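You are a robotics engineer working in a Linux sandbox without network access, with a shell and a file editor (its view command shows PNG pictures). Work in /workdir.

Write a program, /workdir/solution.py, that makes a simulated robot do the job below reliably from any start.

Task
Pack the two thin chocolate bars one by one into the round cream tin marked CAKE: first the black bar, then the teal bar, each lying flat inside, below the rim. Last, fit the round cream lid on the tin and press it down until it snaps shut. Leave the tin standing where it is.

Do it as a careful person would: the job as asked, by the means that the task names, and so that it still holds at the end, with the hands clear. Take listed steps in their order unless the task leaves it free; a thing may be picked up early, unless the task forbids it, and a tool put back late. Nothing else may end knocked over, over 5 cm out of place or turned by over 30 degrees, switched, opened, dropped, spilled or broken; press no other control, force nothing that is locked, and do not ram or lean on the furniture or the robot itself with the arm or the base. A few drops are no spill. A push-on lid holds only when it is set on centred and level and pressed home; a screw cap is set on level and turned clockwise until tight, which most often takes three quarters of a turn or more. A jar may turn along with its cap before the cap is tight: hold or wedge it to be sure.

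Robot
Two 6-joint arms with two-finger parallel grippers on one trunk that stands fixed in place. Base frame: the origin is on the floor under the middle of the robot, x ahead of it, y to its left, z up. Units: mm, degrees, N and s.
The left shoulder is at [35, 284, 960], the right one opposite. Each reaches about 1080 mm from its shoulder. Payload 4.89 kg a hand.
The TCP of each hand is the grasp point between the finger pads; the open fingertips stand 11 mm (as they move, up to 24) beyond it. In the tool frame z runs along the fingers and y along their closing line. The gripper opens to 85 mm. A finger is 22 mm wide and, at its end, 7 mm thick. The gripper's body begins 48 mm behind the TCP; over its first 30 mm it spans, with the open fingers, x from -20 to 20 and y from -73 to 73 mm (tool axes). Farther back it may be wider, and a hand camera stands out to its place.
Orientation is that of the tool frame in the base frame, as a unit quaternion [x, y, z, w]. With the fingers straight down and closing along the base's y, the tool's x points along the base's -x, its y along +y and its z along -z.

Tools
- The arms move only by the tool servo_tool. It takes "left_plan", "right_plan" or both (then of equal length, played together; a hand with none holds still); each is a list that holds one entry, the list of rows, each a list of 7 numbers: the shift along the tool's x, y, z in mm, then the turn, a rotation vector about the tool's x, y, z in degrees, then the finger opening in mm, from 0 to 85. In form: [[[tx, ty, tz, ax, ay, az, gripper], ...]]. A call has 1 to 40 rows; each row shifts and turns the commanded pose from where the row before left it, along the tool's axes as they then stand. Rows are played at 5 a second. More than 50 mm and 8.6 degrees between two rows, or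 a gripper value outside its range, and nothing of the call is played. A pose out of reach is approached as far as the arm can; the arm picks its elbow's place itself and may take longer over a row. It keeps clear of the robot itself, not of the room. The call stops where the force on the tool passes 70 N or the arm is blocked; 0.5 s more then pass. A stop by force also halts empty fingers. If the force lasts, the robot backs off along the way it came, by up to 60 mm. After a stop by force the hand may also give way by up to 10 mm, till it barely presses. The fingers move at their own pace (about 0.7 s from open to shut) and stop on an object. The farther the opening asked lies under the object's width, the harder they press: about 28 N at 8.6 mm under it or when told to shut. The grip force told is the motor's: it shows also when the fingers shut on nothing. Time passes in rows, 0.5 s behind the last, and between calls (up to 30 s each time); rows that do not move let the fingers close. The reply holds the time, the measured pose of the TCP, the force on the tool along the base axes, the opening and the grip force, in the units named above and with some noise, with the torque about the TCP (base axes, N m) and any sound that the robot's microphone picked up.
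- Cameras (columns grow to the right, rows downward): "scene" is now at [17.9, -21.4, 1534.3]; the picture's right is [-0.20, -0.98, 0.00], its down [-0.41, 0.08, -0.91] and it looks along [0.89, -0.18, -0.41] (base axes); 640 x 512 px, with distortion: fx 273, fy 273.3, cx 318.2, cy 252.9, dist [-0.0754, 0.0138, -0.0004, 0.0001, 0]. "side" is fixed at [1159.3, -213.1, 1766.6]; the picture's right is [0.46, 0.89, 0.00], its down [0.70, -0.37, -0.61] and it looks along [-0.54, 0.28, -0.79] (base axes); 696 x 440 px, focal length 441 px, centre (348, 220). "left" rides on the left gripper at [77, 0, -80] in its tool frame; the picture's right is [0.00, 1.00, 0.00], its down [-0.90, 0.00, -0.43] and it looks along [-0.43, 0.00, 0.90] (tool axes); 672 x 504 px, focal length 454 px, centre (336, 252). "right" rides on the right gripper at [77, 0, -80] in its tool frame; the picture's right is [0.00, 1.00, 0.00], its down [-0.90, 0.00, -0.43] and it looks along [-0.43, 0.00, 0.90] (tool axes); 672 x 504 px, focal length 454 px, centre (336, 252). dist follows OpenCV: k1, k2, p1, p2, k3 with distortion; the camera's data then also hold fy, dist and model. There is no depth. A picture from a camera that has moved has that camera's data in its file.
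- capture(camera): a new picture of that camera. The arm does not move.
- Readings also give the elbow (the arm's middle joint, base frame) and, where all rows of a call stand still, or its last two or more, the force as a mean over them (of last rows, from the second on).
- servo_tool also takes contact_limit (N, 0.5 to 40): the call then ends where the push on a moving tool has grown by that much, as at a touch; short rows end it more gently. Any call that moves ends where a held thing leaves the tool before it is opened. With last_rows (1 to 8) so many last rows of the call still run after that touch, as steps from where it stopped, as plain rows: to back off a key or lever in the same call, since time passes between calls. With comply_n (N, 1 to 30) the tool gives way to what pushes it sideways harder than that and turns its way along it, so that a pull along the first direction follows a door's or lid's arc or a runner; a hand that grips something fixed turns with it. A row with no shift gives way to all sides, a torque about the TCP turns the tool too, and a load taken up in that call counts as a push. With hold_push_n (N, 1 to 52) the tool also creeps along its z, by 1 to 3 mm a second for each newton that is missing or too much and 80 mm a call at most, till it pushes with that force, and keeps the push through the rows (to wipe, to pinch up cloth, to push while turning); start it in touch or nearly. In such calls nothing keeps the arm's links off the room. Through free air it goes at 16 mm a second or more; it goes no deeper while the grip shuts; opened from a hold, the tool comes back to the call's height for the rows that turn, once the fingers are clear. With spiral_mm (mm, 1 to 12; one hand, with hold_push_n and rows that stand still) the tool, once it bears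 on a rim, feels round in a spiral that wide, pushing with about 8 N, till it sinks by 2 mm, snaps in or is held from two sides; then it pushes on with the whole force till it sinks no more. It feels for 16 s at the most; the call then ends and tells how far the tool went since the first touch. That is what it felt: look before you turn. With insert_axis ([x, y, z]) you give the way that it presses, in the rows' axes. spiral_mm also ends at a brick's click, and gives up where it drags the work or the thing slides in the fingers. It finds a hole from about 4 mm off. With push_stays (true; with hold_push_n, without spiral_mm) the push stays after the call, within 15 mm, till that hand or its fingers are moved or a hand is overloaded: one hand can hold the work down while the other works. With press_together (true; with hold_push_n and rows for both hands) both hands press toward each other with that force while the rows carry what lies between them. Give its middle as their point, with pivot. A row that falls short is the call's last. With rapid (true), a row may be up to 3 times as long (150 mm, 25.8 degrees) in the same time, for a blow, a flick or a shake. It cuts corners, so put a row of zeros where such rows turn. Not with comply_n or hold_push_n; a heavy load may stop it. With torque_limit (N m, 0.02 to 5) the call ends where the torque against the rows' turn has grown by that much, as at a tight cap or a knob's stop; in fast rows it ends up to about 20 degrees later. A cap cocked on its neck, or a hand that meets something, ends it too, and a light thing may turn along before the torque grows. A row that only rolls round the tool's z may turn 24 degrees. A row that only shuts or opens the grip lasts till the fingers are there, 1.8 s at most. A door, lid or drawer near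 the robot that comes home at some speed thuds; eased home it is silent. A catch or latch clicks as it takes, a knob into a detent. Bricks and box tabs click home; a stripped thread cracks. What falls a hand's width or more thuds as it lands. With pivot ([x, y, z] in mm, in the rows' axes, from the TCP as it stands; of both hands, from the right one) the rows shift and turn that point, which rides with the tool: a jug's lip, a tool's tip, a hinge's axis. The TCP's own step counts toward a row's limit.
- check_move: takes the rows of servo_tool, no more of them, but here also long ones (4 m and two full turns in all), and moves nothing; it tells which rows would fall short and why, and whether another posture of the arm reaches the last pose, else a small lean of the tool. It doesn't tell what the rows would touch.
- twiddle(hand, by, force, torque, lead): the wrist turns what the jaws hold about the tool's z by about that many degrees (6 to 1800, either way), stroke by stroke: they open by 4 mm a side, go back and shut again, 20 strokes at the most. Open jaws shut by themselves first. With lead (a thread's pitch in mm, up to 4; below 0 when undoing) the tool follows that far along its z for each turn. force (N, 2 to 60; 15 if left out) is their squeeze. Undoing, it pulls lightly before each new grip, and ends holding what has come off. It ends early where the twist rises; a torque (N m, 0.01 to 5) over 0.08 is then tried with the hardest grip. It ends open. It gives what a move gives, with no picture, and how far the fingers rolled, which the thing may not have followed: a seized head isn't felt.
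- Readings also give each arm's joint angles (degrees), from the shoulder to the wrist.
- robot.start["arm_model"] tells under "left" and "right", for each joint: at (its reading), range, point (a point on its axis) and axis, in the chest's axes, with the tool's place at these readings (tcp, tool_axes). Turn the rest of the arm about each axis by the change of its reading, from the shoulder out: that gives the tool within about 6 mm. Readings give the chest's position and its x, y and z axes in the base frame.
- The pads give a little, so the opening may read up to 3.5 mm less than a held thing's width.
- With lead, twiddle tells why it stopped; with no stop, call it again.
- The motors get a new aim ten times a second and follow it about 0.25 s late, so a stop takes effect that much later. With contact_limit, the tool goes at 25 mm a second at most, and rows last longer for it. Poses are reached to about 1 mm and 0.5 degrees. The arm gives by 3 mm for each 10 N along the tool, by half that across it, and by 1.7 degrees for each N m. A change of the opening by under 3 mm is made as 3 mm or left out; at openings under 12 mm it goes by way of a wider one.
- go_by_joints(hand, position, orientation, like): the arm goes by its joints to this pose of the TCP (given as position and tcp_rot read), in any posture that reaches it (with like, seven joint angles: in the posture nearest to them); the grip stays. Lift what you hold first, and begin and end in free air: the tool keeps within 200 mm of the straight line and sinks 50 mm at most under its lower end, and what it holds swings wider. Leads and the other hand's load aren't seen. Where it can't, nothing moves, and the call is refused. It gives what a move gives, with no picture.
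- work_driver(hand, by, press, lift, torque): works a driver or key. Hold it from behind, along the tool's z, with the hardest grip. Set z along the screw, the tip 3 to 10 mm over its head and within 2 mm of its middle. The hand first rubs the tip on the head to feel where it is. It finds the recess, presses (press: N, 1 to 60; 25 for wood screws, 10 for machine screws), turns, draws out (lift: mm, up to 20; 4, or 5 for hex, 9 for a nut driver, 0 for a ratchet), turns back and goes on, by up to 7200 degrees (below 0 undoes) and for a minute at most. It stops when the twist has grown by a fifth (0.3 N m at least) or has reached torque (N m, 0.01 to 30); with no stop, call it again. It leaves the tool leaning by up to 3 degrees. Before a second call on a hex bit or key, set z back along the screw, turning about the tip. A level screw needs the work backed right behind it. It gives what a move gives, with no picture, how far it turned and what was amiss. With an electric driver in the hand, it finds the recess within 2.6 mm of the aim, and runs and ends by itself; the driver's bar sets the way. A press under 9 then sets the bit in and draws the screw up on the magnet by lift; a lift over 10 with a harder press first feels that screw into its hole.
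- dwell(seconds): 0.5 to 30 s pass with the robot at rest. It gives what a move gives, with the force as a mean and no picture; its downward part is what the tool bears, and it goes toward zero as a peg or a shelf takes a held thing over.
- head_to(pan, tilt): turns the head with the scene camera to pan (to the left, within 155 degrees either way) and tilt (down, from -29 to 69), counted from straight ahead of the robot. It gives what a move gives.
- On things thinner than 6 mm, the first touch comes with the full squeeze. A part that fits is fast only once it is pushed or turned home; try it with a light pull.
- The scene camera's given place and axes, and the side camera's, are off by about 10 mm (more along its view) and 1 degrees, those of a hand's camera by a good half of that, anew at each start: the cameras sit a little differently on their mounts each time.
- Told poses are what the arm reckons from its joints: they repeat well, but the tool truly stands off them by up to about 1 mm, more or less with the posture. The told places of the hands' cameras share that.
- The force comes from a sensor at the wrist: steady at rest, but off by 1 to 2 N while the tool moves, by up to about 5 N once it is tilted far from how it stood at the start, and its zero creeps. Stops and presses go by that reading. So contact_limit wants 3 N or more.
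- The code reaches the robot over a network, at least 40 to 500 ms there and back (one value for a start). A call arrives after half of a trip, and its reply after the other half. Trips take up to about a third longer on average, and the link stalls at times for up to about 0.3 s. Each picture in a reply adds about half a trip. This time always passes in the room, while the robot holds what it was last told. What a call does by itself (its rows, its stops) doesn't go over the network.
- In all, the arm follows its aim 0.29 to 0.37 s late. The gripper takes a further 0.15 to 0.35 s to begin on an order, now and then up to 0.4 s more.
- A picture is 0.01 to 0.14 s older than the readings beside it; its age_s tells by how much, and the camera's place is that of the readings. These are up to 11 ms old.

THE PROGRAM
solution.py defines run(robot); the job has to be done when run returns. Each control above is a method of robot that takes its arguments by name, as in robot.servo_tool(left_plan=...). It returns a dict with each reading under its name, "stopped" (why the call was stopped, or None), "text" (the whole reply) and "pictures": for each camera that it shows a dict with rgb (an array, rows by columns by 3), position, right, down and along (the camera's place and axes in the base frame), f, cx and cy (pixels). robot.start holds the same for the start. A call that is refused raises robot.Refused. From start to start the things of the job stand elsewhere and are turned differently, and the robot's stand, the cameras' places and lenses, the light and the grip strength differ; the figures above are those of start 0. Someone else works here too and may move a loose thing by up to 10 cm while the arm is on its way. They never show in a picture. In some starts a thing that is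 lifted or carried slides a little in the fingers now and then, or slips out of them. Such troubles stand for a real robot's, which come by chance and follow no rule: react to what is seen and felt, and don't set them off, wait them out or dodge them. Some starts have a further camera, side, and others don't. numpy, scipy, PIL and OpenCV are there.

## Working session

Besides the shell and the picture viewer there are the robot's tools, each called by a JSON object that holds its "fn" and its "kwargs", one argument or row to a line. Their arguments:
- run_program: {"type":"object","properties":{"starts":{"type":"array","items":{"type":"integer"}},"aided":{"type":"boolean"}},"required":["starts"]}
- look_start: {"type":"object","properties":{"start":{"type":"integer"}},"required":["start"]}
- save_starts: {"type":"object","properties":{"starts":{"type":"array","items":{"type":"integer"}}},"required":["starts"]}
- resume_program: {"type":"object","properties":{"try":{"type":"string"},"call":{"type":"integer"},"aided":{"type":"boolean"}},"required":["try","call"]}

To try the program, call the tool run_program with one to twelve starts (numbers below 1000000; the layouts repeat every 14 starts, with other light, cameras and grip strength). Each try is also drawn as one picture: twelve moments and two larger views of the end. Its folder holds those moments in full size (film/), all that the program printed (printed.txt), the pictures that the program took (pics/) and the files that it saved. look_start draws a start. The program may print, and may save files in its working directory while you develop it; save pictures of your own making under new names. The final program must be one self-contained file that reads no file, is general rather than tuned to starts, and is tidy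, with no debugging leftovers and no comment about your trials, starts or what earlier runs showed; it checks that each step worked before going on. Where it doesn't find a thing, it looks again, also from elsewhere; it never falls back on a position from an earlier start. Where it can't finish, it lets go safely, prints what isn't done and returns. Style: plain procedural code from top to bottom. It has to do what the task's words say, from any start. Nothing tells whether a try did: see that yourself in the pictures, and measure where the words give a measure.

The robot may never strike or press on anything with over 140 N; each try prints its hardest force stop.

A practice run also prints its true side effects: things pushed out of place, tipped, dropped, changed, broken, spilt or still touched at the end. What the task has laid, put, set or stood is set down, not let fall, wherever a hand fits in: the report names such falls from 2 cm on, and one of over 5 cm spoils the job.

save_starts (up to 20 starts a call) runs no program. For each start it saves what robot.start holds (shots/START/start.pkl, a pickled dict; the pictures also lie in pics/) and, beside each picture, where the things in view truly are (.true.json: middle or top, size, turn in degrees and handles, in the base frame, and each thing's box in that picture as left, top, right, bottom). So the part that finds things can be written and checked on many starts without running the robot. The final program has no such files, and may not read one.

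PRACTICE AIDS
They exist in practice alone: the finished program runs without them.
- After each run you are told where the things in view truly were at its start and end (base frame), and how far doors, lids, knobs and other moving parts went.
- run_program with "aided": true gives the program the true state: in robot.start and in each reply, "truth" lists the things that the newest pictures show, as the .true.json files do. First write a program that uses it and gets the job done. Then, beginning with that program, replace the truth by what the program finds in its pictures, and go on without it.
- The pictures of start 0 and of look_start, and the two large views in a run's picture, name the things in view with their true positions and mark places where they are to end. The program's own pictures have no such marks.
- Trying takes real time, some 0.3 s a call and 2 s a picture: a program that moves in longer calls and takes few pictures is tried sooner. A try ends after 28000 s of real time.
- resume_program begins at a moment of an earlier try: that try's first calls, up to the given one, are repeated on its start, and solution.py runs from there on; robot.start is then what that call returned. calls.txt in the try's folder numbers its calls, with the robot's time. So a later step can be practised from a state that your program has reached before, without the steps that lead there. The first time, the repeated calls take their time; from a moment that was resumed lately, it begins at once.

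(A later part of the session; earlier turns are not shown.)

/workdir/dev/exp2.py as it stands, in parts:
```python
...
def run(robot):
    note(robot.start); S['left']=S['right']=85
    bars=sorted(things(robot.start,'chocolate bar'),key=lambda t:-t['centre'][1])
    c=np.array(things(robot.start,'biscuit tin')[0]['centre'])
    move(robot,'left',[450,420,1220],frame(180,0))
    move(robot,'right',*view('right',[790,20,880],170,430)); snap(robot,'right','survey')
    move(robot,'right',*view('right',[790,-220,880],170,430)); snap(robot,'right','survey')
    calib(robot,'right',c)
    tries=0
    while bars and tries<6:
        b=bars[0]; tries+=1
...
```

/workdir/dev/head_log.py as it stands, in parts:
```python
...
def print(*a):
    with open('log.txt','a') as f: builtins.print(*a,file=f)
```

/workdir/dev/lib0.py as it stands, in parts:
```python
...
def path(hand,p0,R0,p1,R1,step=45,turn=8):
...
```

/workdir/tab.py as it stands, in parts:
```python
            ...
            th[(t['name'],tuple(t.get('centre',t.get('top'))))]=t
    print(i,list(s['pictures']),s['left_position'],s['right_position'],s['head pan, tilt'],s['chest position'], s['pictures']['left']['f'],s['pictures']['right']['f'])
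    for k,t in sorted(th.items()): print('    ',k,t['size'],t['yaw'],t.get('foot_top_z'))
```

```bash
cd /workdir; cat > dev/vis0.py <<'E'
import numpy as np, cv2
from scipy.optimize import least_squares
from scipy.spatial.transform import Rotation as Rot
UP=np.array([0,0,1.])

def camera(picture, mount=np.zeros(7)):
    axes = np.column_stack([picture[k] for k in ("right", "down", "along")])
    return dict(position=picture["position"] + axes @ mount[:3],
                axes=axes @ Rot.from_rotvec(np.radians(mount[3:6])).as_matrix(),
                f=picture["f"]*(1+mount[6]/100), centre=np.array([picture["cx"], picture["cy"]]) - 0.5, rgb=picture["rgb"])

def project(cam, points):
    q = (points - cam["position"]) @ cam["axes"]
    return cam["centre"] + cam["f"] * q[..., :2] / np.maximum(q[..., 2:], 1.0)

def rays(cam, pixels):
    q = (pixels - cam["centre"]) / cam["f"]
    return np.concatenate([q, np.ones_like(q[..., :1])], axis=-1) @ cam["axes"].T

def on_level(cam, pixels, z):
    d = rays(cam, pixels)
    return cam["position"] + d * (z - cam["position"][2]) / d[..., 2:]

def sample(image, pixels):
    p = pixels.astype(np.float32)
    return cv2.remap(image, p[..., 0], p[..., 1], cv2.INTER_CUBIC, borderMode=cv2.BORDER_CONSTANT, borderValue=(np.nan,) * 3)

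def grey(cam, blur=0.6):
    return cv2.GaussianBlur(cam["rgb"].astype(np.float32).mean(axis=2), (0, 0), blur)

def level_grid(cam, z, pitch):
    h, w = cam["rgb"].shape[:2]
    corners = on_level(cam, np.array([[0, 0], [w, 0], [0, h], [w, h]], float), z)
    lo = np.maximum(corners.min(axis=0), cam["position"] - 600)
    hi = np.minimum(corners.max(axis=0), cam["position"] + 600)
    x, y = np.meshgrid(np.arange(lo[0], hi[0], pitch), np.arange(lo[1], hi[1], pitch))
    return np.dstack([x, y, np.full_like(x, z)])

def circle_guesses(cam, z, radius, count=4):
    pitch=1.5
    grid = level_grid(cam, z, pitch)
    top = sample(np.sqrt(grey(cam,0.7)), project(cam, grid))
    gy, gx = np.nan_to_num(np.gradient(top))
    g = gx + 1j * gy
    g = g * g / (np.abs(g) ** 2 + 0.3 ** 2)
    n = int(radius / pitch) + 6
    k = np.arange(-n, n + 1)
    k = (k[None, :] + 1j * k[:, None]) * pitch
    ring = np.exp(-((np.abs(k) - radius) / 2.5) ** 2) * np.exp(2j * np.angle(k))
    pad = lambda a: cv2.copyMakeBorder(a.astype(np.float32),0,0,0,0,cv2.BORDER_CONSTANT)
    score = sum(cv2.filter2D(part(g).astype(np.float32), -1, part(ring).astype(np.float32), borderType=cv2.BORDER_CONSTANT) for part in (np.real, np.imag))
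    found = []
    for _ in range(count):
        i, j = np.unravel_index(score.argmax(), score.shape)
        found.append(grid[i, j])
        cv2.circle(score, (int(j), int(i)), 8, 0, -1)
    return found

ANG=np.radians(np.arange(0,360,2.))
SPOKES=np.column_stack([np.cos(ANG),np.sin(ANG),0*ANG])
def peaks(response, offsets):
    response=np.nan_to_num(response)
    k = response[:, 1:-1].argmax(axis=1) + 1
    a, b, c = (response[np.arange(len(k)), k + i] for i in (-1, 0, 1))
    shift = np.clip(0.5 * (a - c) / np.minimum(a - 2 * b + c, -1e-6), -1, 1)
    return offsets[k] + shift * (offsets[1] - offsets[0]), b

def fit_rim(cam, centre, radius=97.5, search=8):
    image = grey(cam)
    centre = np.array(centre, float)
    rng=np.random.default_rng(0)
    for width in (search, 2.5, 1.5):
        offsets = np.arange(-width, width + 0.1, 0.2)
        at = project(cam, centre + SPOKES[:, None] * (radius + offsets)[None, :, None])
        out = at[:, -1] - at[:, 0]
        dist=np.linalg.norm(cam['position']-centre)
        out *= (1.3+ 0.6*cam['f']/dist) / np.linalg.norm(out, axis=1, keepdims=True)
        mid, a, b = (sample(image, at + s * out[:, None]) for s in (0, -1, 1))
        off, strength = peaks(mid - (a + b) / 2 - 0.25*np.abs(a - b), offsets)
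        good = strength > 6
        if good.sum() < 30: return None
        A = np.column_stack([SPOKES[:, :2], np.ones(len(SPOKES))])
        trio = rng.choice(np.flatnonzero(good), (300, 3))
        trials = (np.linalg.pinv(A[trio]) @ off[trio][..., None])[..., 0]
        tol=max(0.6, 0.12*width)
        agree = (np.abs(trials @ A.T - off) < tol) & good
        good = agree[agree.sum(axis=1).argmax()]
        points = centre + SPOKES * (radius + off)[:, None]
        step = np.linalg.lstsq(A[good], off[good], rcond=None)[0]
        centre = centre + [*step[:2], 0]; radius += step[2]
    return dict(centre=centre, radius=radius, share=good.mean(), pixels=project(cam, points[good]), rms=np.std(A[good]@step-off[good]))

def find_rim(cam,z=965):
    fits=[fit_rim(cam,g) for g in circle_guesses(cam,z,97.5)]
    fits=[f for f in fits if f and abs(f['radius']-97.5)<7]
    return max(fits,key=lambda f:f['share']) if fits else None
E
cat > dev/t_cal.py <<'E'
import sys,glob,pickle,time
sys.path.insert(0,'dev')
from vis0 import *
np.set_printoptions(precision=2,suppress=True,linewidth=200)
def load(f):
    d=pickle.load(open(f,'rb')); return d,list(d['pictures'].values())[0]
def calib(views,free_f=False,free_r=False):
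    def res(x):
        out=[]
        for p,px in views:
            cam=camera(p,x[:7]); P=on_level(cam,px,x[9])
            out.append((np.linalg.norm(P[:,:2]-x[7:9],axis=1)-x[10])/0.3*np.sqrt(8/len(px)))
        out.append(x[:7]/[6,6,6,.6,.6,.6,2 if free_f else 1e-3]); out.append([(x[10]-97.5)/(2 if free_r else 1e-3)])
        return np.concatenate(out)
    p,px=views[0]; c=on_level(camera(p),px,965).mean(0)
    s=least_squares(res,np.r_[np.zeros(7),c,97.5],loss='soft_l1',x_scale='jac')
    return s.x,np.sqrt(np.mean(res(s.x)[:-8]**2))*0.3/np.sqrt(8/150)
if __name__=='__main__':
  M={}
  for run in sorted(glob.glob('runs/00[45]_*')):
    for hand in ('right','left'):
        views=[];info=[]
        for f in sorted(glob.glob(f'{run}/snap_*_{hand}_cal.pkl')):
            d,p=load(f); t=time.time(); r=find_rim(camera(p)); t=time.time()-t
            T=[t for t in d['truth'] if t['name']=='biscuit tin'][0]['centre']
            views.append((p,r['pixels'])); info.append(round(r['share'],2))
        if not views: continue
        x,rms=calib(views); x2,rms2=calib(views,True,True)
        M[run,hand]=x
        print(run[5:],hand[0],np.array(info),x[:6],'err',x[7:10]-[T[0],T[1],965],'rms %.2f'%rms,'| f,r',x2[[6,10]],'%.2f'%rms2,x2[7:10]-[T[0],T[1],965])
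  pickle.dump(M,open('dev/M.pkl','wb')); print(t)
E
python3 dev/t_cal.py
```

```text
004_start14 r [1.   0.82 0.79 0.88 1.  ] [ 0.95  0.58  6.25  0.75  0.05 -0.75] err [ 0.83  0.19 -1.05] rms 0.27 | f,r [-0.24 97.07] 0.24 [ 0.63  0.06 -0.27]
004_start14 l [0.97 0.99 0.97 1.   0.97] [ 2.23  6.39 -5.17 -0.13  0.03 -0.02] err [ 1.1  -0.31 -0.69] rms 0.13 | f,r [ 0.51 97.15] 0.13 [ 1.08 -0.3  -0.73]
004_start15 r [1.   0.7  0.99 1.   0.99] [-1.51 -1.13 -2.97 -0.26 -0.22  0.54] err [-0.25 -0.29 -1.69] rms 0.15 | f,r [ 0.38 97.12] 0.15 [-0.34 -0.33 -1.23]
004_start15 l [0.99 0.99 0.98 1.   0.99] [  1.35  -3.21 -11.48   0.29   0.06   0.23] err [-0.41  0.31 -0.56] rms 0.14 | f,r [-0.56 97.73] 0.14 [-0.41  0.31 -0.39]
004_start16 r [1.   0.81 0.97 0.93 1.  ] [-0.51 -2.49  7.35  0.16 -0.37 -0.09] err [-0.3   1.29 -1.15] rms 0.16 | f,r [-0.59 98.01] 0.15 [-0.16  1.4  -1.49]
004_start16 l [1.   1.   0.96 1.   1.  ] [ 3.04 -1.44  7.43 -0.47 -0.19 -0.08] err [-0.99 -1.45  1.24] rms 0.18 | f,r [-0.19 97.31] 0.16 [-1.   -1.43  1.42]
004_start17 r [0.98 0.75 0.92 0.88 0.98] [-3.34  2.83 -3.26 -0.33 -0.02 -0.06] err [ 0.09 -0.67 -1.43] rms 0.26 | f,r [-0.51 97.51] 0.25 [ 0.04 -0.71 -0.98]
004_start17 l [0.99 0.94 0.99 0.94 0.99] [-3.42  2.66  5.96  0.07  0.18 -0.19] err [-0.09  0.28 -2.02] rms 0.15 | f,r [-0.73 97.96] 0.15 [-0.07  0.27 -1.92]
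004_start19 r [1.   0.72 0.94 0.91 1.  ] [-0.58  1.77  3.71  0.14 -0.12 -0.4 ] err [ 0.92  0.07 -1.45] rms 0.26 | f,r [-0.85 97.84] 0.24 [ 0.97  0.09 -1.39]
004_start23 r [0.99 0.79 0.98 0.92 1.  ] [ 0.23  2.69 -2.32 -0.45  0.29  0.31] err [0.72 0.28 0.07] rms 0.31 | f,r [-1.06 97.62] 0.27 [0.63 0.21 0.85]
005_start10 r [1.   0.86 0.96 0.92 1.  ] [ 0.73 -4.62 -8.35 -0.04  0.14 -0.75] err [ 0.84  0.32 -0.68] rms 0.24 | f,r [-0.59 97.3 ] 0.21 [0.69 0.22 0.23]
005_start10 l [1.   1.   1.   0.99 1.  ] [-2.42 -3.02 -2.85 -0.16  0.43  0.14] err [ 0.65 -1.08 -1.47] rms 0.13 | f,r [ 0.75 96.88] 0.12 [ 0.6  -1.04 -1.34]
005_start11 r [1.   0.75 0.94 0.91 1.  ] [ 2.11 -1.7   1.82 -0.08  0.3   0.07] err [-0.24 -0.5  -2.47] rms 0.24 | f,r [ 0.51 96.64] 0.21 [-0.51 -0.66 -1.36]
005_start11 l [0.97 0.91 0.96 1.   0.97] [ 5.01  6.32 -0.    0.42  0.47  0.21] err [-0.86  0.58 -1.54] rms 0.14 | f,r [-0.35 97.49] 0.14 [-0.87  0.6  -1.35]
005_start19 r [1.   0.72 0.92 0.89 1.  ] [-0.27  1.95  3.78  0.2  -0.2  -0.61] err [ 0.92  0.12 -1.49] rms 0.31 | f,r [-0.37 97.03] 0.28 [ 0.72  0.02 -0.76]
005_start23 r [1.   0.81 0.96 0.92 1.  ] [ 0.94  1.64 -2.02 -0.64  0.16  0.18] err [ 0.84  0.21 -0.08] rms 0.28 | f,r [-1.16 97.77] 0.25 [0.79 0.16 0.53]
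005_start23 l [0.94 1.   0.96 0.89 0.94] [  2.28   5.12 -13.59   0.14  -0.25  -0.31] err [ 1.38 -0.29  0.69] rms 0.16 | f,r [ 0.62 96.98] 0.15 [ 1.35 -0.28  0.63]
005_start3 r [1.   0.79 0.98 0.91 1.  ] [-1.22  2.55  4.86  0.37 -0.26 -0.01] err [ 0.1  -0.2   0.07] rms 0.18 | f,r [ 0.15 97.09] 0.17 [-0.03 -0.29  0.72]
005_start3 l [0.98 0.93 0.98 0.96 0.99] [  0.29  -3.17 -14.17   0.33   0.17  -0.33] err [ 1.23  0.1  -2.48] rms 0.16 | f,r [-0.15 97.56] 0.16 [ 1.23  0.11 -2.43]
005_start4 r [1.   0.89 0.99 0.92 1.  ] [-3.03 -2.02  2.44  0.2  -0.02 -0.22] err [0.6  0.23 0.26] rms 0.25 | f,r [-1.32 97.89] 0.21 [0.58 0.21 0.7 ]
005_start4 l [0.99 0.86 0.97 1.   0.98] [ 4.33 -0.44  1.11 -0.29 -0.03 -0.26] err [ 0.88  1.09 -1.89] rms 0.15 | f,r [ 1.55 96.41] 0.11 [ 0.8   1.14 -1.67]Traceback (most recent call last):
  File "/workdir/dev/t_cal.py", line 26, in <module>
    views.append((p,r['pixels'])); info.append(round(r['share'],2))
                    ~^^^^^^^^^^
TypeError: 'NoneType' object is not subscriptable
```

```bash
cd /workdir; cat > dev/z.py <<'E'
import sys; sys.path.insert(0,'dev')
from t_cal import *
for f in sorted(glob.glob('runs/005_start6/snap_*_cal.pkl')):
    d,p=load(f); cam=camera(p)
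    print(f[-22:],[ (g[:2].round(), None if r is None else (round(r['radius'],1),round(r['share'],2))) for g in circle_guesses(cam,965,97.5,2) for r in [fit_rim(cam,g)]])
E
python3 dev/z.py
```

```text
/snap_03_right_cal.pkl [(array([719., 136.]), (np.float64(105.0), np.float64(1.0))), (array([718., 148.]), (np.float64(105.0), np.float64(1.0)))]
/snap_04_right_cal.pkl [(array([713., 135.]), (np.float64(102.1), np.float64(0.77))), (array([715., 147.]), (np.float64(102.1), np.float64(0.77)))]
/snap_05_right_cal.pkl [(array([718., 152.]), (np.float64(105.7), np.float64(0.74))), (array([703., 134.]), (np.float64(105.8), np.float64(0.69)))]
/snap_06_right_cal.pkl [(array([718., 132.]), (np.float64(102.2), np.float64(0.94))), (array([724., 143.]), (np.float64(102.2), np.float64(0.94)))]
/snap_07_right_cal.pkl [(array([723., 136.]), (np.float64(105.0), np.float64(1.0))), (array([717., 147.]), (np.float64(105.0), np.float64(1.0)))]
6/snap_26_left_cal.pkl [(array([720., 131.]), (np.float64(94.3), np.float64(0.98))), (array([719., 143.]), (np.float64(94.3), np.float64(0.98)))]
6/snap_27_left_cal.pkl [(array([727., 138.]), (np.float64(95.7), np.float64(0.83))), (array([763., 142.]), (np.float64(98.7), np.float64(0.13)))]
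6/snap_28_left_cal.pkl [(array([721., 150.]), (np.float64(93.9), np.float64(0.97))), (array([737., 162.]), (np.float64(93.9), np.float64(0.97)))]
6/snap_29_left_cal.pkl [(array([712., 141.]), (np.float64(95.4), np.float64(0.95))), (array([709., 129.]), (np.float64(95.4), np.float64(0.96)))]
6/snap_30_left_cal.pkl [(array([714., 133.]), (np.float64(94.4), np.float64(0.97))), (array([742., 107.]), (np.float64(51.2), np.float64(0.16)))]
```

```bash
cd /workdir; sed -i 's/fits=\[fit_rim(cam,g) for g in circle_guesses(cam,z,97.5)\]/fits=[fit_rim(cam,g,r) for r in (91,97.5,104) for g in circle_guesses(cam,z,r,2)]/; s/abs(f\[.radius.\]-97.5)<7/abs(f["radius"]-97.5)<12/' dev/vis0.py; python3 dev/t_cal.py | tail -5; cat > dev/z.py <<'E'
import sys; sys.path.insert(0,'dev')
from t_cal import *
M=pickle.load(open('dev/M.pkl','rb'))
out=[]
for run in ('runs/005_start3','runs/005_start7'):
  row=[]
  for f in sorted(glob.glob(run+'/snap_*_above.pkl'))[:2]:
    d,p=load(f); cam=camera(p,M[run,'right'][:7])
    b=min([t for t in d['truth'] if t['name']=='chocolate bar'],key=lambda t:np.linalg.norm(np.array(t['centre'])-d['right_position']))
    a=np.radians(b['yaw']); u,v=np.meshgrid(np.arange(-95,95,.2),np.arange(45,-45,-.2))
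    P=np.dstack([b['centre'][0]+u*np.cos(a)-v*np.sin(a),b['centre'][1]+u*np.sin(a)+v*np.cos(a),0*u+893])
    im=np.nan_to_num(sample(cam['rgb'].astype(np.float32),project(cam,P)))
    im=(255*(im.clip(0,255)/255)**.7).astype(np.uint8)[:,:,::-1].copy()
    for x in range(-90,91,10): cv2.line(im,((x+95)*5,0),((x+95)*5,12),(0,0,255)); cv2.putText(im,str(x),((x+95)*5-10,24),0,.35,(0,0,255))
    for y in range(-40,41,10): cv2.line(im,(0,(45-y)*5),(12,(45-y)*5),(0,0,255)); cv2.putText(im,str(y),(14,(45-y)*5+4),0,.35,(0,0,255))
    for x in (-82.5,82.5):
      for y in (-38,38): cv2.circle(im,(int((x+95)*5),int((45-y)*5)),2,(0,255,0),-1)
    row.append(im)
  out.append(np.hstack(row))
cv2.imwrite('/tmp/a.png',np.vstack(out))
E
python3 dev/z.py
```

```text
005_start6 r [1.   0.77 0.77 0.94 1.  ] [-1.96 -2.42 18.28 -0.42 -0.18 -1.1 ] err [-0.53  0.2  -1.93] rms 0.15 | f,r [ 0.52 97.05] 0.14 [-0.62  0.12 -1.52]
005_start6 l [0.98 0.83 0.97 0.96 0.97] [-7.55 -0.57 -7.2  -0.23  0.02 -0.05] err [ 0.03 -0.25 -0.48] rms 0.14 | f,r [ 0.03 97.28] 0.14 [ 0.   -0.23 -0.1 ]
005_start7 r [1.   0.71 0.96 0.89 1.  ] [ 0.47 -0.47 -3.45 -0.35  0.07 -0.02] err [ 0.2  -0.18 -1.19] rms 0.17 | f,r [-0.45 97.53] 0.17 [ 0.19 -0.2  -0.97]
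005_start7 l [1.   1.   0.93 1.   1.  ] [-1.3   0.29 12.55  0.2   0.17  0.06] err [-0.56 -0.36  0.01] rms 0.15 | f,r [ 1.03 96.54] 0.11 [-0.62 -0.32 -0.01]
0.11762475967407227
```

View /tmp/a.png

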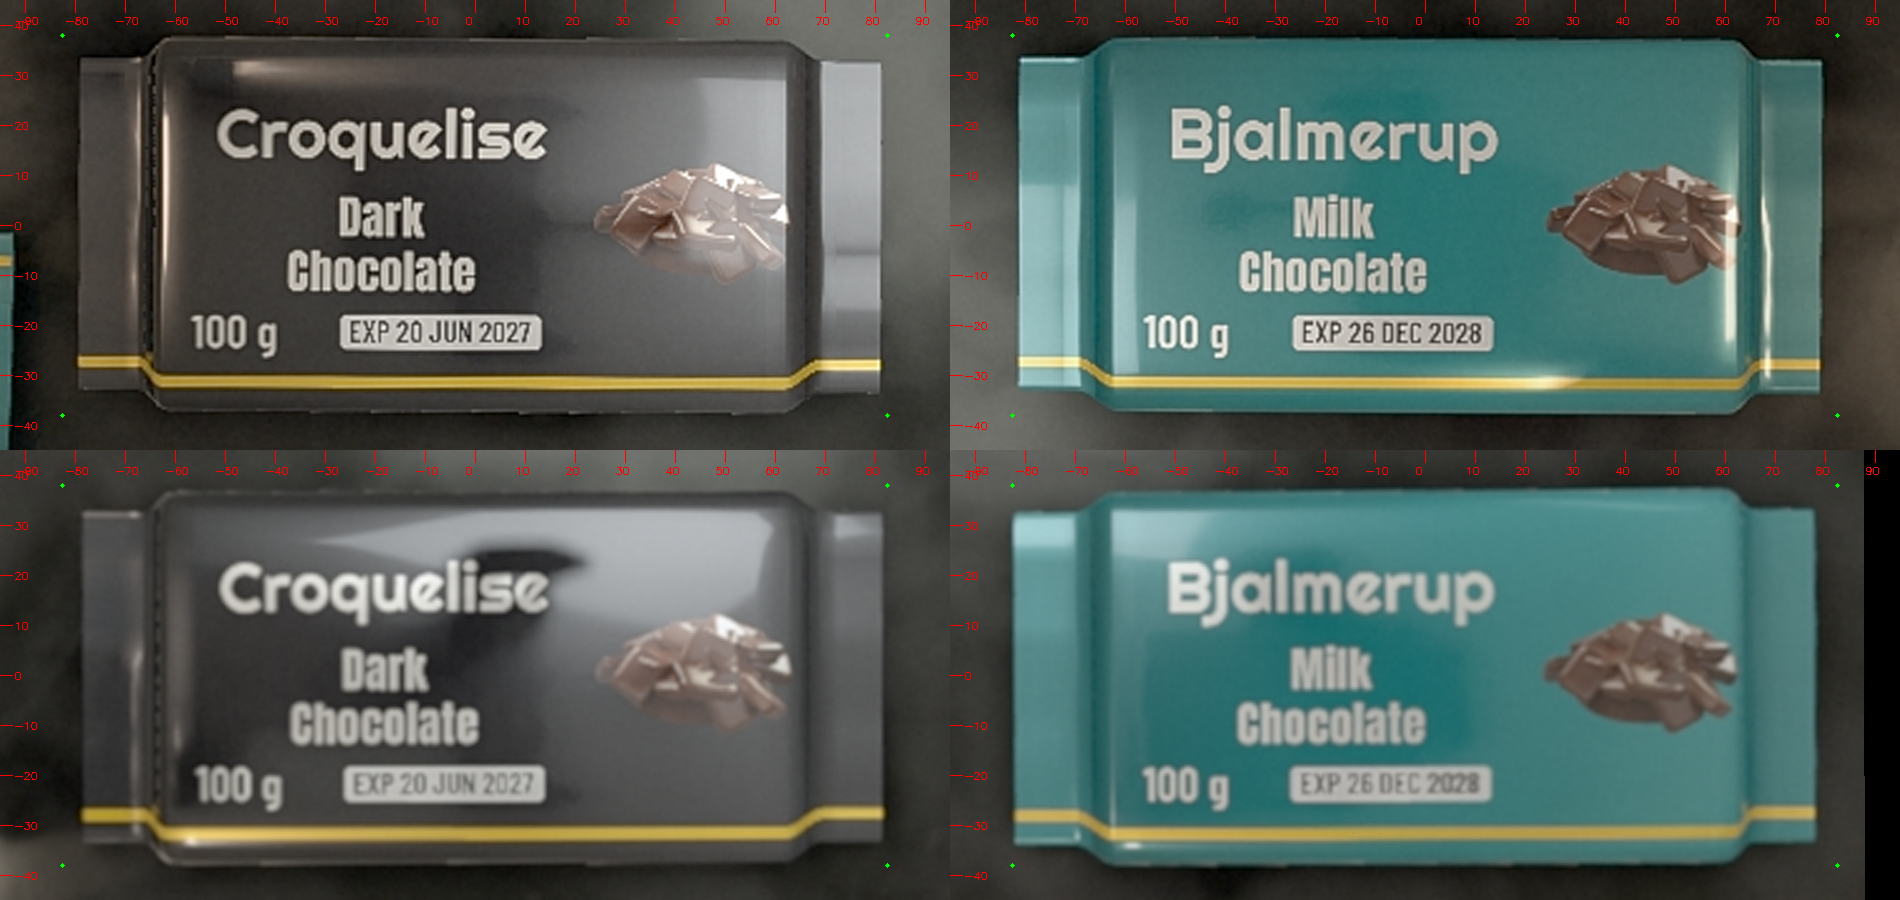

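```bash
cd /workdir; cat >> dev/vis0.py <<'E'

def rot(axis,deg): return Rot.from_rotvec(np.asarray(axis)*np.radians(deg)).as_matrix()
def heading(v): return np.degrees(np.arctan2(v[1],v[0]))
PRINT=[(-52,15,13,23),(-26,-9,-2.5,6),(-37,1,-13.5,-5),(-56,-39,-25,-18),(-26.3,14.2,-25,-18)]
STRIPE=-31.4
def tophat(image,size):
    return cv2.morphologyEx(image,cv2.MORPH_TOPHAT,cv2.getStructuringElement(cv2.MORPH_ELLIPSE,(size,size)))
def gold(cam):
    rgb=cv2.GaussianBlur(cam['rgb'].astype(np.float32),(0,0),0.7)
    return rgb[...,0]-rgb[...,2]
def bar_guesses(cam,z,count=4):
    grid=level_grid(cam,z,1.0)
    at=project(cam,grid)
    yellow=tophat(np.nan_to_num(sample(gold(cam),at)),7)
    white=tophat(np.nan_to_num(sample(grey(cam),at)),9)
    maps=[cv2.GaussianBlur(np.clip(m/top,0,1),(0,0),1.5)[::2,::2] for m,top in ((yellow,60),(white,50))]
    grid=grid[::2,::2]
    u,v=np.meshgrid(np.arange(-80,81,2.),np.arange(-80,81,2.))
    along=np.abs(u)<62
    stripe=along*(np.exp(-((v-STRIPE)/2)**2)-0.5*np.exp(-((np.abs(v-STRIPE)-6)/2)**2))
    text=sum((u>=a)&(u<=b)&(v>=c)&(v<=d) for a,b,c,d in PRINT)>0
    blank=~cv2.dilate(text.astype(np.uint8),np.ones((3,3))).astype(bool)&(u>-62)&(u<24)&(v>-27)&(v<33)
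    kernels=[stripe/stripe.clip(0).sum(),text/text.sum()-blank/blank.sum()]
    best,yaw=np.zeros(grid.shape[:2]),np.zeros(grid.shape[:2])
    for a in range(0,360,4):
        turn=cv2.getRotationMatrix2D((40,40),-a,1)
        s,t=(cv2.filter2D(m,-1,cv2.warpAffine(k.astype(np.float32),turn,(81,81)),borderType=cv2.BORDER_CONSTANT).clip(0) for m,k in zip(maps,kernels))
        score=np.sqrt(s*t)
        yaw[score>best]=a; best=np.maximum(best,score)
    found=[]
    for _ in range(count):
        i,j=np.unravel_index(best.argmax(),best.shape)
        found.append((grid[i,j],yaw[i,j],best[i,j]))
        cv2.circle(best,(int(j),int(i)),25,0,-1)
    return found
def on_bar(cam,image,centre,axes,u,v,w=0.):
    local=np.stack(np.broadcast_arrays(u,v,w),axis=-1)
    return sample(image,project(cam,centre+local@axes.T))
def fit_flat_bar(cam,centre,yaw):
    yellow,white=gold(cam),grey(cam)
    centre=np.array(centre,float)
    u=np.arange(-56,57,2.)
    for width in (6,2):
        axes=rot(UP,yaw)
        offsets=np.arange(-width,width+.1,.2)
        mid,a,b=(on_bar(cam,yellow,centre,axes,u[:,None],STRIPE+offsets+s) for s in (0,-2.6,2.6))
        off,strength=peaks(mid-(a+b)/2-0.25*np.abs(a-b),offsets)
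        good=strength>15
        if good.sum()<15: return None
        line=least_squares(lambda x:x[0]+x[1]*u[good]-off[good],[np.median(off[good]),0],loss='cauchy',f_scale=.3).x
        good&=np.abs(line[0]+line[1]*u-off)<.6
        centre+=axes[:,1]*line[0]-axes[:,0]*(-STRIPE)*line[1]; yaw+=np.degrees(line[1])
        axes=rot(UP,yaw)
        offsets=np.arange(-width-1,width+1.1,.2)
        total=0
        for image,at,v,w,sign in ((white,-26.3,-21.5,0,1),(white,14.2,-21.5,0,-1),(yellow,-82.5,-28.6,-6.5,1),(yellow,82.5,-28.6,-6.5,-1)):
            across=v+np.linspace(-1,1,5)[:,None]*(2.5 if image is white else .8)
            a,b=(on_bar(cam,image,centre,axes,at+offsets+s,across,w).mean(axis=0) for s in (-.7,.7))
            total=total+np.tanh(np.nan_to_num(sign*(b-a))/100)
        off,ends=peaks(total[None],offsets)
        centre+=axes[:,0]*off[0]
    rgb=on_bar(cam,cam['rgb'].astype(np.float32),centre,axes,*np.meshgrid(np.arange(-60,61,4.),np.arange(-27,34,4.)))
    rgb=rgb[np.isfinite(rgb).all(axis=2)]
    teal=np.mean(rgb[:,1]-rgb[:,0]>8+0.1*rgb[:,1])
    return dict(centre=centre,axes=axes,share=good.mean(),ends=ends[0],teal=teal)
def features(cam):
    image=(255*np.sqrt(grey(cam,0.5)/255)).astype(np.uint8)
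    k,d=cv2.SIFT_create(contrastThreshold=0.02,enable_precise_upscale=True).detectAndCompute(image,None)
    return np.array([p.pt for p in k]),d
def learn_print(cam,bar):
    px,d=features(cam)
    local=(on_level(cam,px,bar['centre'][2])-bar['centre'])@bar['axes']
    keep=(np.abs(local[:,0])<61)&(np.abs(local[:,1])<28)
    return local[keep],d[keep]
def match_print(cam,learned):
    px,d=features(cam); local,D=learned
    pairs=[(m.queryIdx,m.trainIdx) for m,n in cv2.BFMatcher().knnMatch(D,d,k=2) if m.distance<0.8*n.distance]
    if len(pairs)<10: return None
    i,j=np.array(pairs).T
    H,ok=cv2.findHomography(local[i,:2],px[j],cv2.RANSAC,2.5)
    if H is None or ok.sum()<10: return None
    ok=ok.ravel()>0; local,px=local[i][ok].copy(),px[j][ok]; local[:,2]=0
    K=np.array([[cam['f'],0,cam['centre'][0]],[0,cam['f'],cam['centre'][1]],[0,0,1]])
    _,r,t=cv2.solvePnP(local,px,K,None,flags=cv2.SOLVEPNP_IPPE)
    r,t=cv2.solvePnPRefineLM(local,px,K,None,r,t)
    axes=cam['axes']@cv2.Rodrigues(r)[0]; centre=cam['position']+cam['axes']@t.ravel()
    return dict(centre=centre,axes=axes,n=len(px),rms=np.sqrt(np.mean((project(cam,centre+local@axes.T)-px)**2)))
E
cat > dev/t_bar.py <<'E'
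import sys; sys.path.insert(0,'dev')
from t_cal import *
M=pickle.load(open('dev/M.pkl','rb'))
def err(b,d):
    t=min([t for t in d['truth'] if t['name']=='chocolate bar'],key=lambda t:np.linalg.norm(np.array(t['centre'])-b['centre']))
    c=b['centre']-6.5*b['axes'][:,2]
    e=(c-np.array(t['centre'])+[0,0,.4])@rot(UP,t['yaw'])
    return np.r_[e,(heading(b['axes'][:,0])-t['yaw']+180)%360-180,np.degrees(np.arccos(b['axes'][2,2])),t['tilt']]
E={};false=[]
for run in sorted(glob.glob('runs/00[45]_*')):
    learned=None
    for f in sorted(glob.glob(run+'/snap_*_right_*.pkl')):
        kind=f.split('_')[-1][:-4]
        d,p=load(f); cam=camera(p,M[run,'right'][:7]); z=M[run,'right'][9]+1-72
        if kind in('survey','above','hover'):
            for g,yaw,s in bar_guesses(cam,z):
                b=fit_flat_bar(cam,g,yaw)
                if b is None: continue
                e=err(b,d); row=np.r_[e[:4],s,b['share'],b['ends'],b['teal']]
                if np.abs(e[[0,1,3]]).max()<5:
                    E.setdefault(kind,[]).append(row)
                    if kind=='above' and np.linalg.norm(b['centre'][:2]-d['right_position'][:2])<45: learned=learn_print(cam,b)
                else: false.append(row)
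        if kind in('hover','gripped','lifted','overtin','intin','after','lost') and learned is not None:
            b=match_print(cam,learned)
            if b is None: print('no match',f); continue
            E.setdefault('sift '+kind,[]).append(np.r_[err(b,d),b['n'],b['rms']])
for k,v in E.items():
    v=np.array(v); print(k,len(v),'\n mean',v.mean(0),'\n std ',v.std(0),'\n min ',v.min(0),'\n max ',v.max(0))
false=np.array(false); print(false[np.argsort(-false[:,4])][:12])
print(np.sort(np.array(E['survey']+E['above']+E['hover'])[:,-1]).round(2)[55:100])
E
python3 dev/t_bar.py
```

```text
no match runs/004_start14/snap_09_right_hover.pkl
no match runs/004_start23/snap_12_right_overtin.pkl
survey 43 
 mean [-0.68 -0.05 -0.12  0.24  0.59  1.    2.14  0.27] 
 std  [0.65 0.71 0.79 0.28 0.03 0.   0.3  0.37] 
 min  [-2.23 -1.83 -1.54 -0.23  0.53  1.    1.44  0.  ] 
 max  [0.74 1.44 1.13 0.94 0.64 1.   2.68 0.79]
above 39 
 mean [-0.78 -0.14 -0.11  0.23  0.49  0.97  2.39  0.32] 
 std  [0.84 0.47 0.75 0.23 0.06 0.09 0.42 0.37] 
 min  [-3.02 -0.99 -1.54 -0.25  0.28  0.61  1.19  0.  ] 
 max  [0.76 0.76 1.13 0.68 0.59 1.   3.05 0.8 ]
hover 34 
 mean [-0.72  0.07 -0.04  0.23  0.44  0.94  1.92  0.29] 
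 std  [0.72 0.57 0.78 0.24 0.03 0.06 0.35 0.38] 
 min  [-2.15 -1.16 -1.54 -0.3   0.4   0.74  1.34  0.  ] 
 max  [0.56 1.4  1.13 0.73 0.5  1.   2.77 0.82]
sift hover 34 
 mean [ -0.68  -0.06  -0.33   0.22    nan   0.   102.85   0.41] 
 std  [ 0.75  0.55  0.78  0.22   nan  0.   25.    0.05] 
 min  [-2.18 -1.14 -1.76 -0.2    nan  0.   63.    0.29] 
 max  [  0.68   1.14   1.04   0.62    nan   0.   161.     0.51]
sift gripped 31 
 mean [-0.66 -0.15 -0.4   0.22   nan  0.13 78.71  0.51] 
 std  [ 0.77  0.55  0.8   0.21   nan  0.34 19.4   0.08] 
 min  [-1.81 -1.09 -1.85 -0.24   nan  0.   47.    0.35] 
 max  [  1.44   1.29   0.77   0.58    nan   1.   121.     0.72]
sift lifted 31 
 mean [-0.81 -0.01 -0.09  0.31   nan  0.32 88.29  0.48] 
 std  [ 0.84  0.61  0.86  0.32   nan  0.47 24.92  0.09] 
 min  [-1.92 -0.95 -1.34 -0.48   nan  0.   50.    0.33] 
 max  [  1.32   1.25   1.46   0.75    nan   1.   142.     0.7 ]
sift overtin 24 
 mean [-0.5  -0.04 -0.14  0.12   nan  1.08 64.92  0.45] 
 std  [ 0.8   0.7   0.74  0.31   nan  1.63 28.59  0.1 ] 
 min  [-2.28 -1.78 -1.4  -0.4    nan  0.   37.    0.26] 
 max  [  1.16   1.8    1.18   0.65    nan   7.   190.     0.61]
sift intin 21 
 mean [-0.34  0.11 -0.19  0.11   nan  1.05 59.    0.44] 
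 std  [ 0.58  0.67  0.88  0.41   nan  1.21 11.01  0.08] 
 min  [-1.3  -1.67 -1.6  -0.7    nan  0.   37.    0.32] 
 max  [ 1.16  1.55  1.42  0.69   nan  4.   76.    0.62]
sift after 21 
 mean [-0.47  0.15  0.08  0.06   nan  0.62 88.52  0.25] 
 std  [ 0.68  0.6   1.09  0.4    nan  0.72 17.36  0.04] 
 min  [-1.7  -1.73 -2.3  -0.68   nan  0.   58.    0.19] 
 max  [  1.08   1.21   2.13   0.67    nan   2.   124.     0.37]
sift lost 10 
 mean [-1.81 -0.68  1.55  0.34  1.73  0.7  39.7   0.24] 
 std  [ 0.57  0.28  0.91  0.24  1.75  2.1  14.46  0.06] 
 min  [-2.35 -1.14 -0.32 -0.11  0.25  0.   22.    0.16] 
 max  [-0.21 -0.3   2.99  0.58  6.68  7.   77.    0.34]
[[ -52.68    0.51    0.19   -0.24    0.27    0.6     0.68    0.6 ]
 [ -53.77   -0.61   -0.29   -0.12    0.26    0.61    0.49    0.  ]
 [ -53.78   -0.42   -0.52    0.37    0.24    0.58    0.8     0.58]
 [ -59.52   -0.28   -0.79   -0.06    0.24    0.54    0.82    0.58]
 [ -58.48    1.16   -1.03   -3.11    0.23    0.35    0.61    0.56]
 [ -54.03    0.27    0.97   -0.24    0.23    0.58    0.99    0.58]
 [ -28.96    0.81   -0.2    -0.84    0.22    0.58    0.68    0.82]
 [ -13.74  -62.96   -0.52 -179.8     0.22    0.93    0.02    0.06]
 [ -54.26    0.47   -0.2     0.29    0.22    0.58    0.87    0.58]
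 [  -8.69  -63.2    -0.79  179.89    0.22    0.98    0.04    0.06]
 [ -52.95   -0.21   -0.24    0.1     0.21    0.63    0.74    0.  ]
 [ -28.78   -1.13   -0.79   -1.51    0.21    0.51    0.7     0.85]]
[0.   0.   0.   0.   0.   0.   0.   0.   0.   0.   0.   0.   0.   0.   0.   0.   0.29 0.59 0.6  0.61 0.62 0.71 0.75 0.76 0.76 0.76 0.76 0.77 0.77 0.77 0.77 0.77 0.78 0.78 0.78 0.78 0.78 0.78 0.78
 0.78 0.78 0.78 0.78 0.78 0.78]/workdir/dev/t_bar.py:8: RuntimeWarning: invalid value encountered in arccos
  return np.r_[e,(heading(b['axes'][:,0])-t['yaw']+180)%360-180,np.degrees(np.arccos(b['axes'][2,2])),t['tilt']]
```

```bash
cd /workdir; ls; ls dev; cat dev/head_log.py; cat dev/lib0.py
```

```text
dev
pics
runs
shots
solution.py
start0
tab.py
M.pkl
exp1.py
exp2.py
exp3.py
head_log.py
lib0.py
mont.py
t_bar.py
t_cal.py
vis0.py
z.py
import builtins
def print(*a):
    with open('log.txt','a') as f: builtins.print(*a,file=f)
import numpy as np, cv2, pickle
from scipy.spatial.transform import Rotation as Rot

UP=np.array([0,0,1.])
BASE={'right':np.array([60,-420,960.]),'left':np.array([60,420,960.])}
SIDE={'right':1,'left':-1}
def unit(az):
    a=np.radians(az); return np.array([np.cos(a),np.sin(a),0.])
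def heading(v): return np.degrees(np.arctan2(v[1],v[0]))
def rot(axis,deg): return Rot.from_rotvec(np.asarray(axis)*np.radians(deg)).as_matrix()
def frame(az,tilt):
    e=unit(az); t=np.radians(tilt)
    x=np.cos(t)*e+np.sin(t)*UP; z=np.sin(t)*e-np.cos(t)*UP
    return np.column_stack([x,np.cross(z,x),z])
def joints(hand,p,R):
    m=np.array([1,SIDE[hand],1])
    x=R[:,0]*m; z=R[:,2]*m
    w=(np.asarray(p)-BASE[hand])*m-242*z
    j1=np.arctan2(w[1],w[0])-np.arcsin(min(1,134/np.hypot(w[0],w[1])))
    n=np.array([-np.sin(j1),np.cos(j1),0])
    a=np.cross(z,n); a/=np.linalg.norm(a)
    D=np.linalg.norm(w-100*a-134*n)
    j7=np.degrees(np.arctan2(np.cross(-a,x)@z,-a@x))
    return np.degrees(j1),D,j7
def ok(hand,p,R,lim=805):
    j=joints(hand,p,R); return j[1]<=lim and abs(j[2])<=172
def pull(hand,p,R):
    p=np.array(p,float)
    while joints(hand,p,R)[1]>808: p-=2*unit(heading(p-BASE[hand]))
    return p
S={}
def note(r):
    S['r']=r
    for l in r['text'].split('\n'):
        if not l.startswith(('left_','right_','time_s','chest','head pan','left joints allow','right joints allow')): print('   >>',l[:200])
    return r
def pose(hand):
    r=S['r']; return np.array(r[hand+'_position'],float),Rot.from_quat(r[hand+'_tcp_rot']).as_matrix()
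def path(hand,p0,R0,p1,R1,step=45,turn=8):
    a0,a1=heading(R0[:,1]),heading(R1[:,1])
    j0,j1=joints(hand,p0,R0),joints(hand,p1,R1)
    want=((j1[0]-j0[0])-(j1[2]-j0[2]))*SIDE[hand]
    da=a1-a0+360*round((want-(a1-a0))/360)
    rest=Rot.from_matrix(R0.T@rot(UP,-da)@R1).as_rotvec()
    n=int(max(1,np.ceil(np.linalg.norm(p1-p0)/step),np.ceil((abs(da)+np.degrees(np.linalg.norm(rest)))/turn)))
    while 1:
        out=[]
        for k in range(1,n+1):
            R=rot(UP,da*k/n)@R0@Rot.from_rotvec(rest*k/n).as_matrix()
            out.append((pull(hand,p0+(p1-p0)*k/n,R),R))
        if np.linalg.norm(np.diff([p0]+[o[0] for o in out],axis=0),axis=1).max()<=step+2: return out
        n+=1
def move(robot,hand,p,R=None,grip=None,step=45,turn=8,still=2,**kw):
    p0,R0=pose(hand); R=R0 if R is None else R
    if grip is not None: S[hand]=grip
    rows=[]
    for q,Q in path(hand,p0,R0,np.asarray(p,float),R,step,turn):
        rows.append([*map(float,R0.T@(q-p0)),*map(float,np.degrees(Rot.from_matrix(R0.T@Q).as_rotvec())),float(S[hand])]); p0,R0=q,Q
    rows+=[[0,0,0,0,0,0,float(S[hand])]]*still
    for i in range(0,len(rows),40):
        r=note(robot.servo_tool(**{hand+'_plan':[rows[i:i+40]]},**kw))
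        if r['stopped']: break
    q,Q=pose(hand)
    print('move',hand,np.round(p,1),'err',np.round(q-p,2),np.round(np.degrees(Rot.from_matrix(R.T@Q).as_rotvec()),2),'F',r[hand+'_ft_force'],r.get(hand+'_mean force'),'gap',r[hand+'_finger_gap'],r[hand+'_finger_force'],np.round(joints(hand,q,Q),1),'t',r['time_s'])
    return r
def grip(robot,hand,g,n=1):
    S[hand]=g
    r=note(robot.servo_tool(**{hand+'_plan':[[[0,0,0,0,0,0,g]]*n]}))
    print('grip',g,r[hand+'_position'],r[hand+'_finger_gap'],r[hand+'_finger_force'],r[hand+'_ft_force'],r['time_s'])
    return r
def snap(robot,cam,name):
    r=robot.capture(camera=cam)
    S['n']=S.get('n',0)+1
    d={**S['r'],**r}
    pickle.dump(d,open('snap_%02d_%s_%s.pkl'%(S['n'],cam,name),'wb'))
    for t in r.get('truth',[]):
        if t['name'] in('chocolate bar','biscuit tin','lid'):
            print('      truth',name,t['name'],t['centre'],t['yaw'],t['tilt'])
    return r
CAM=np.array([77,0,-80.])
def view(hand,T,off,d):
    rho=heading(np.asarray(T)-BASE[hand])
    for lean in range(0,60,2):
        L=rot(unit(rho-90),lean)
        R=L@frame(rho+SIDE[hand]*off,25.5)
        p=np.asarray(T)+L@UP*d-R@CAM
        if ok(hand,p,R,795): break
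    print('view',off,d,'lean',lean)
    return p,R
```

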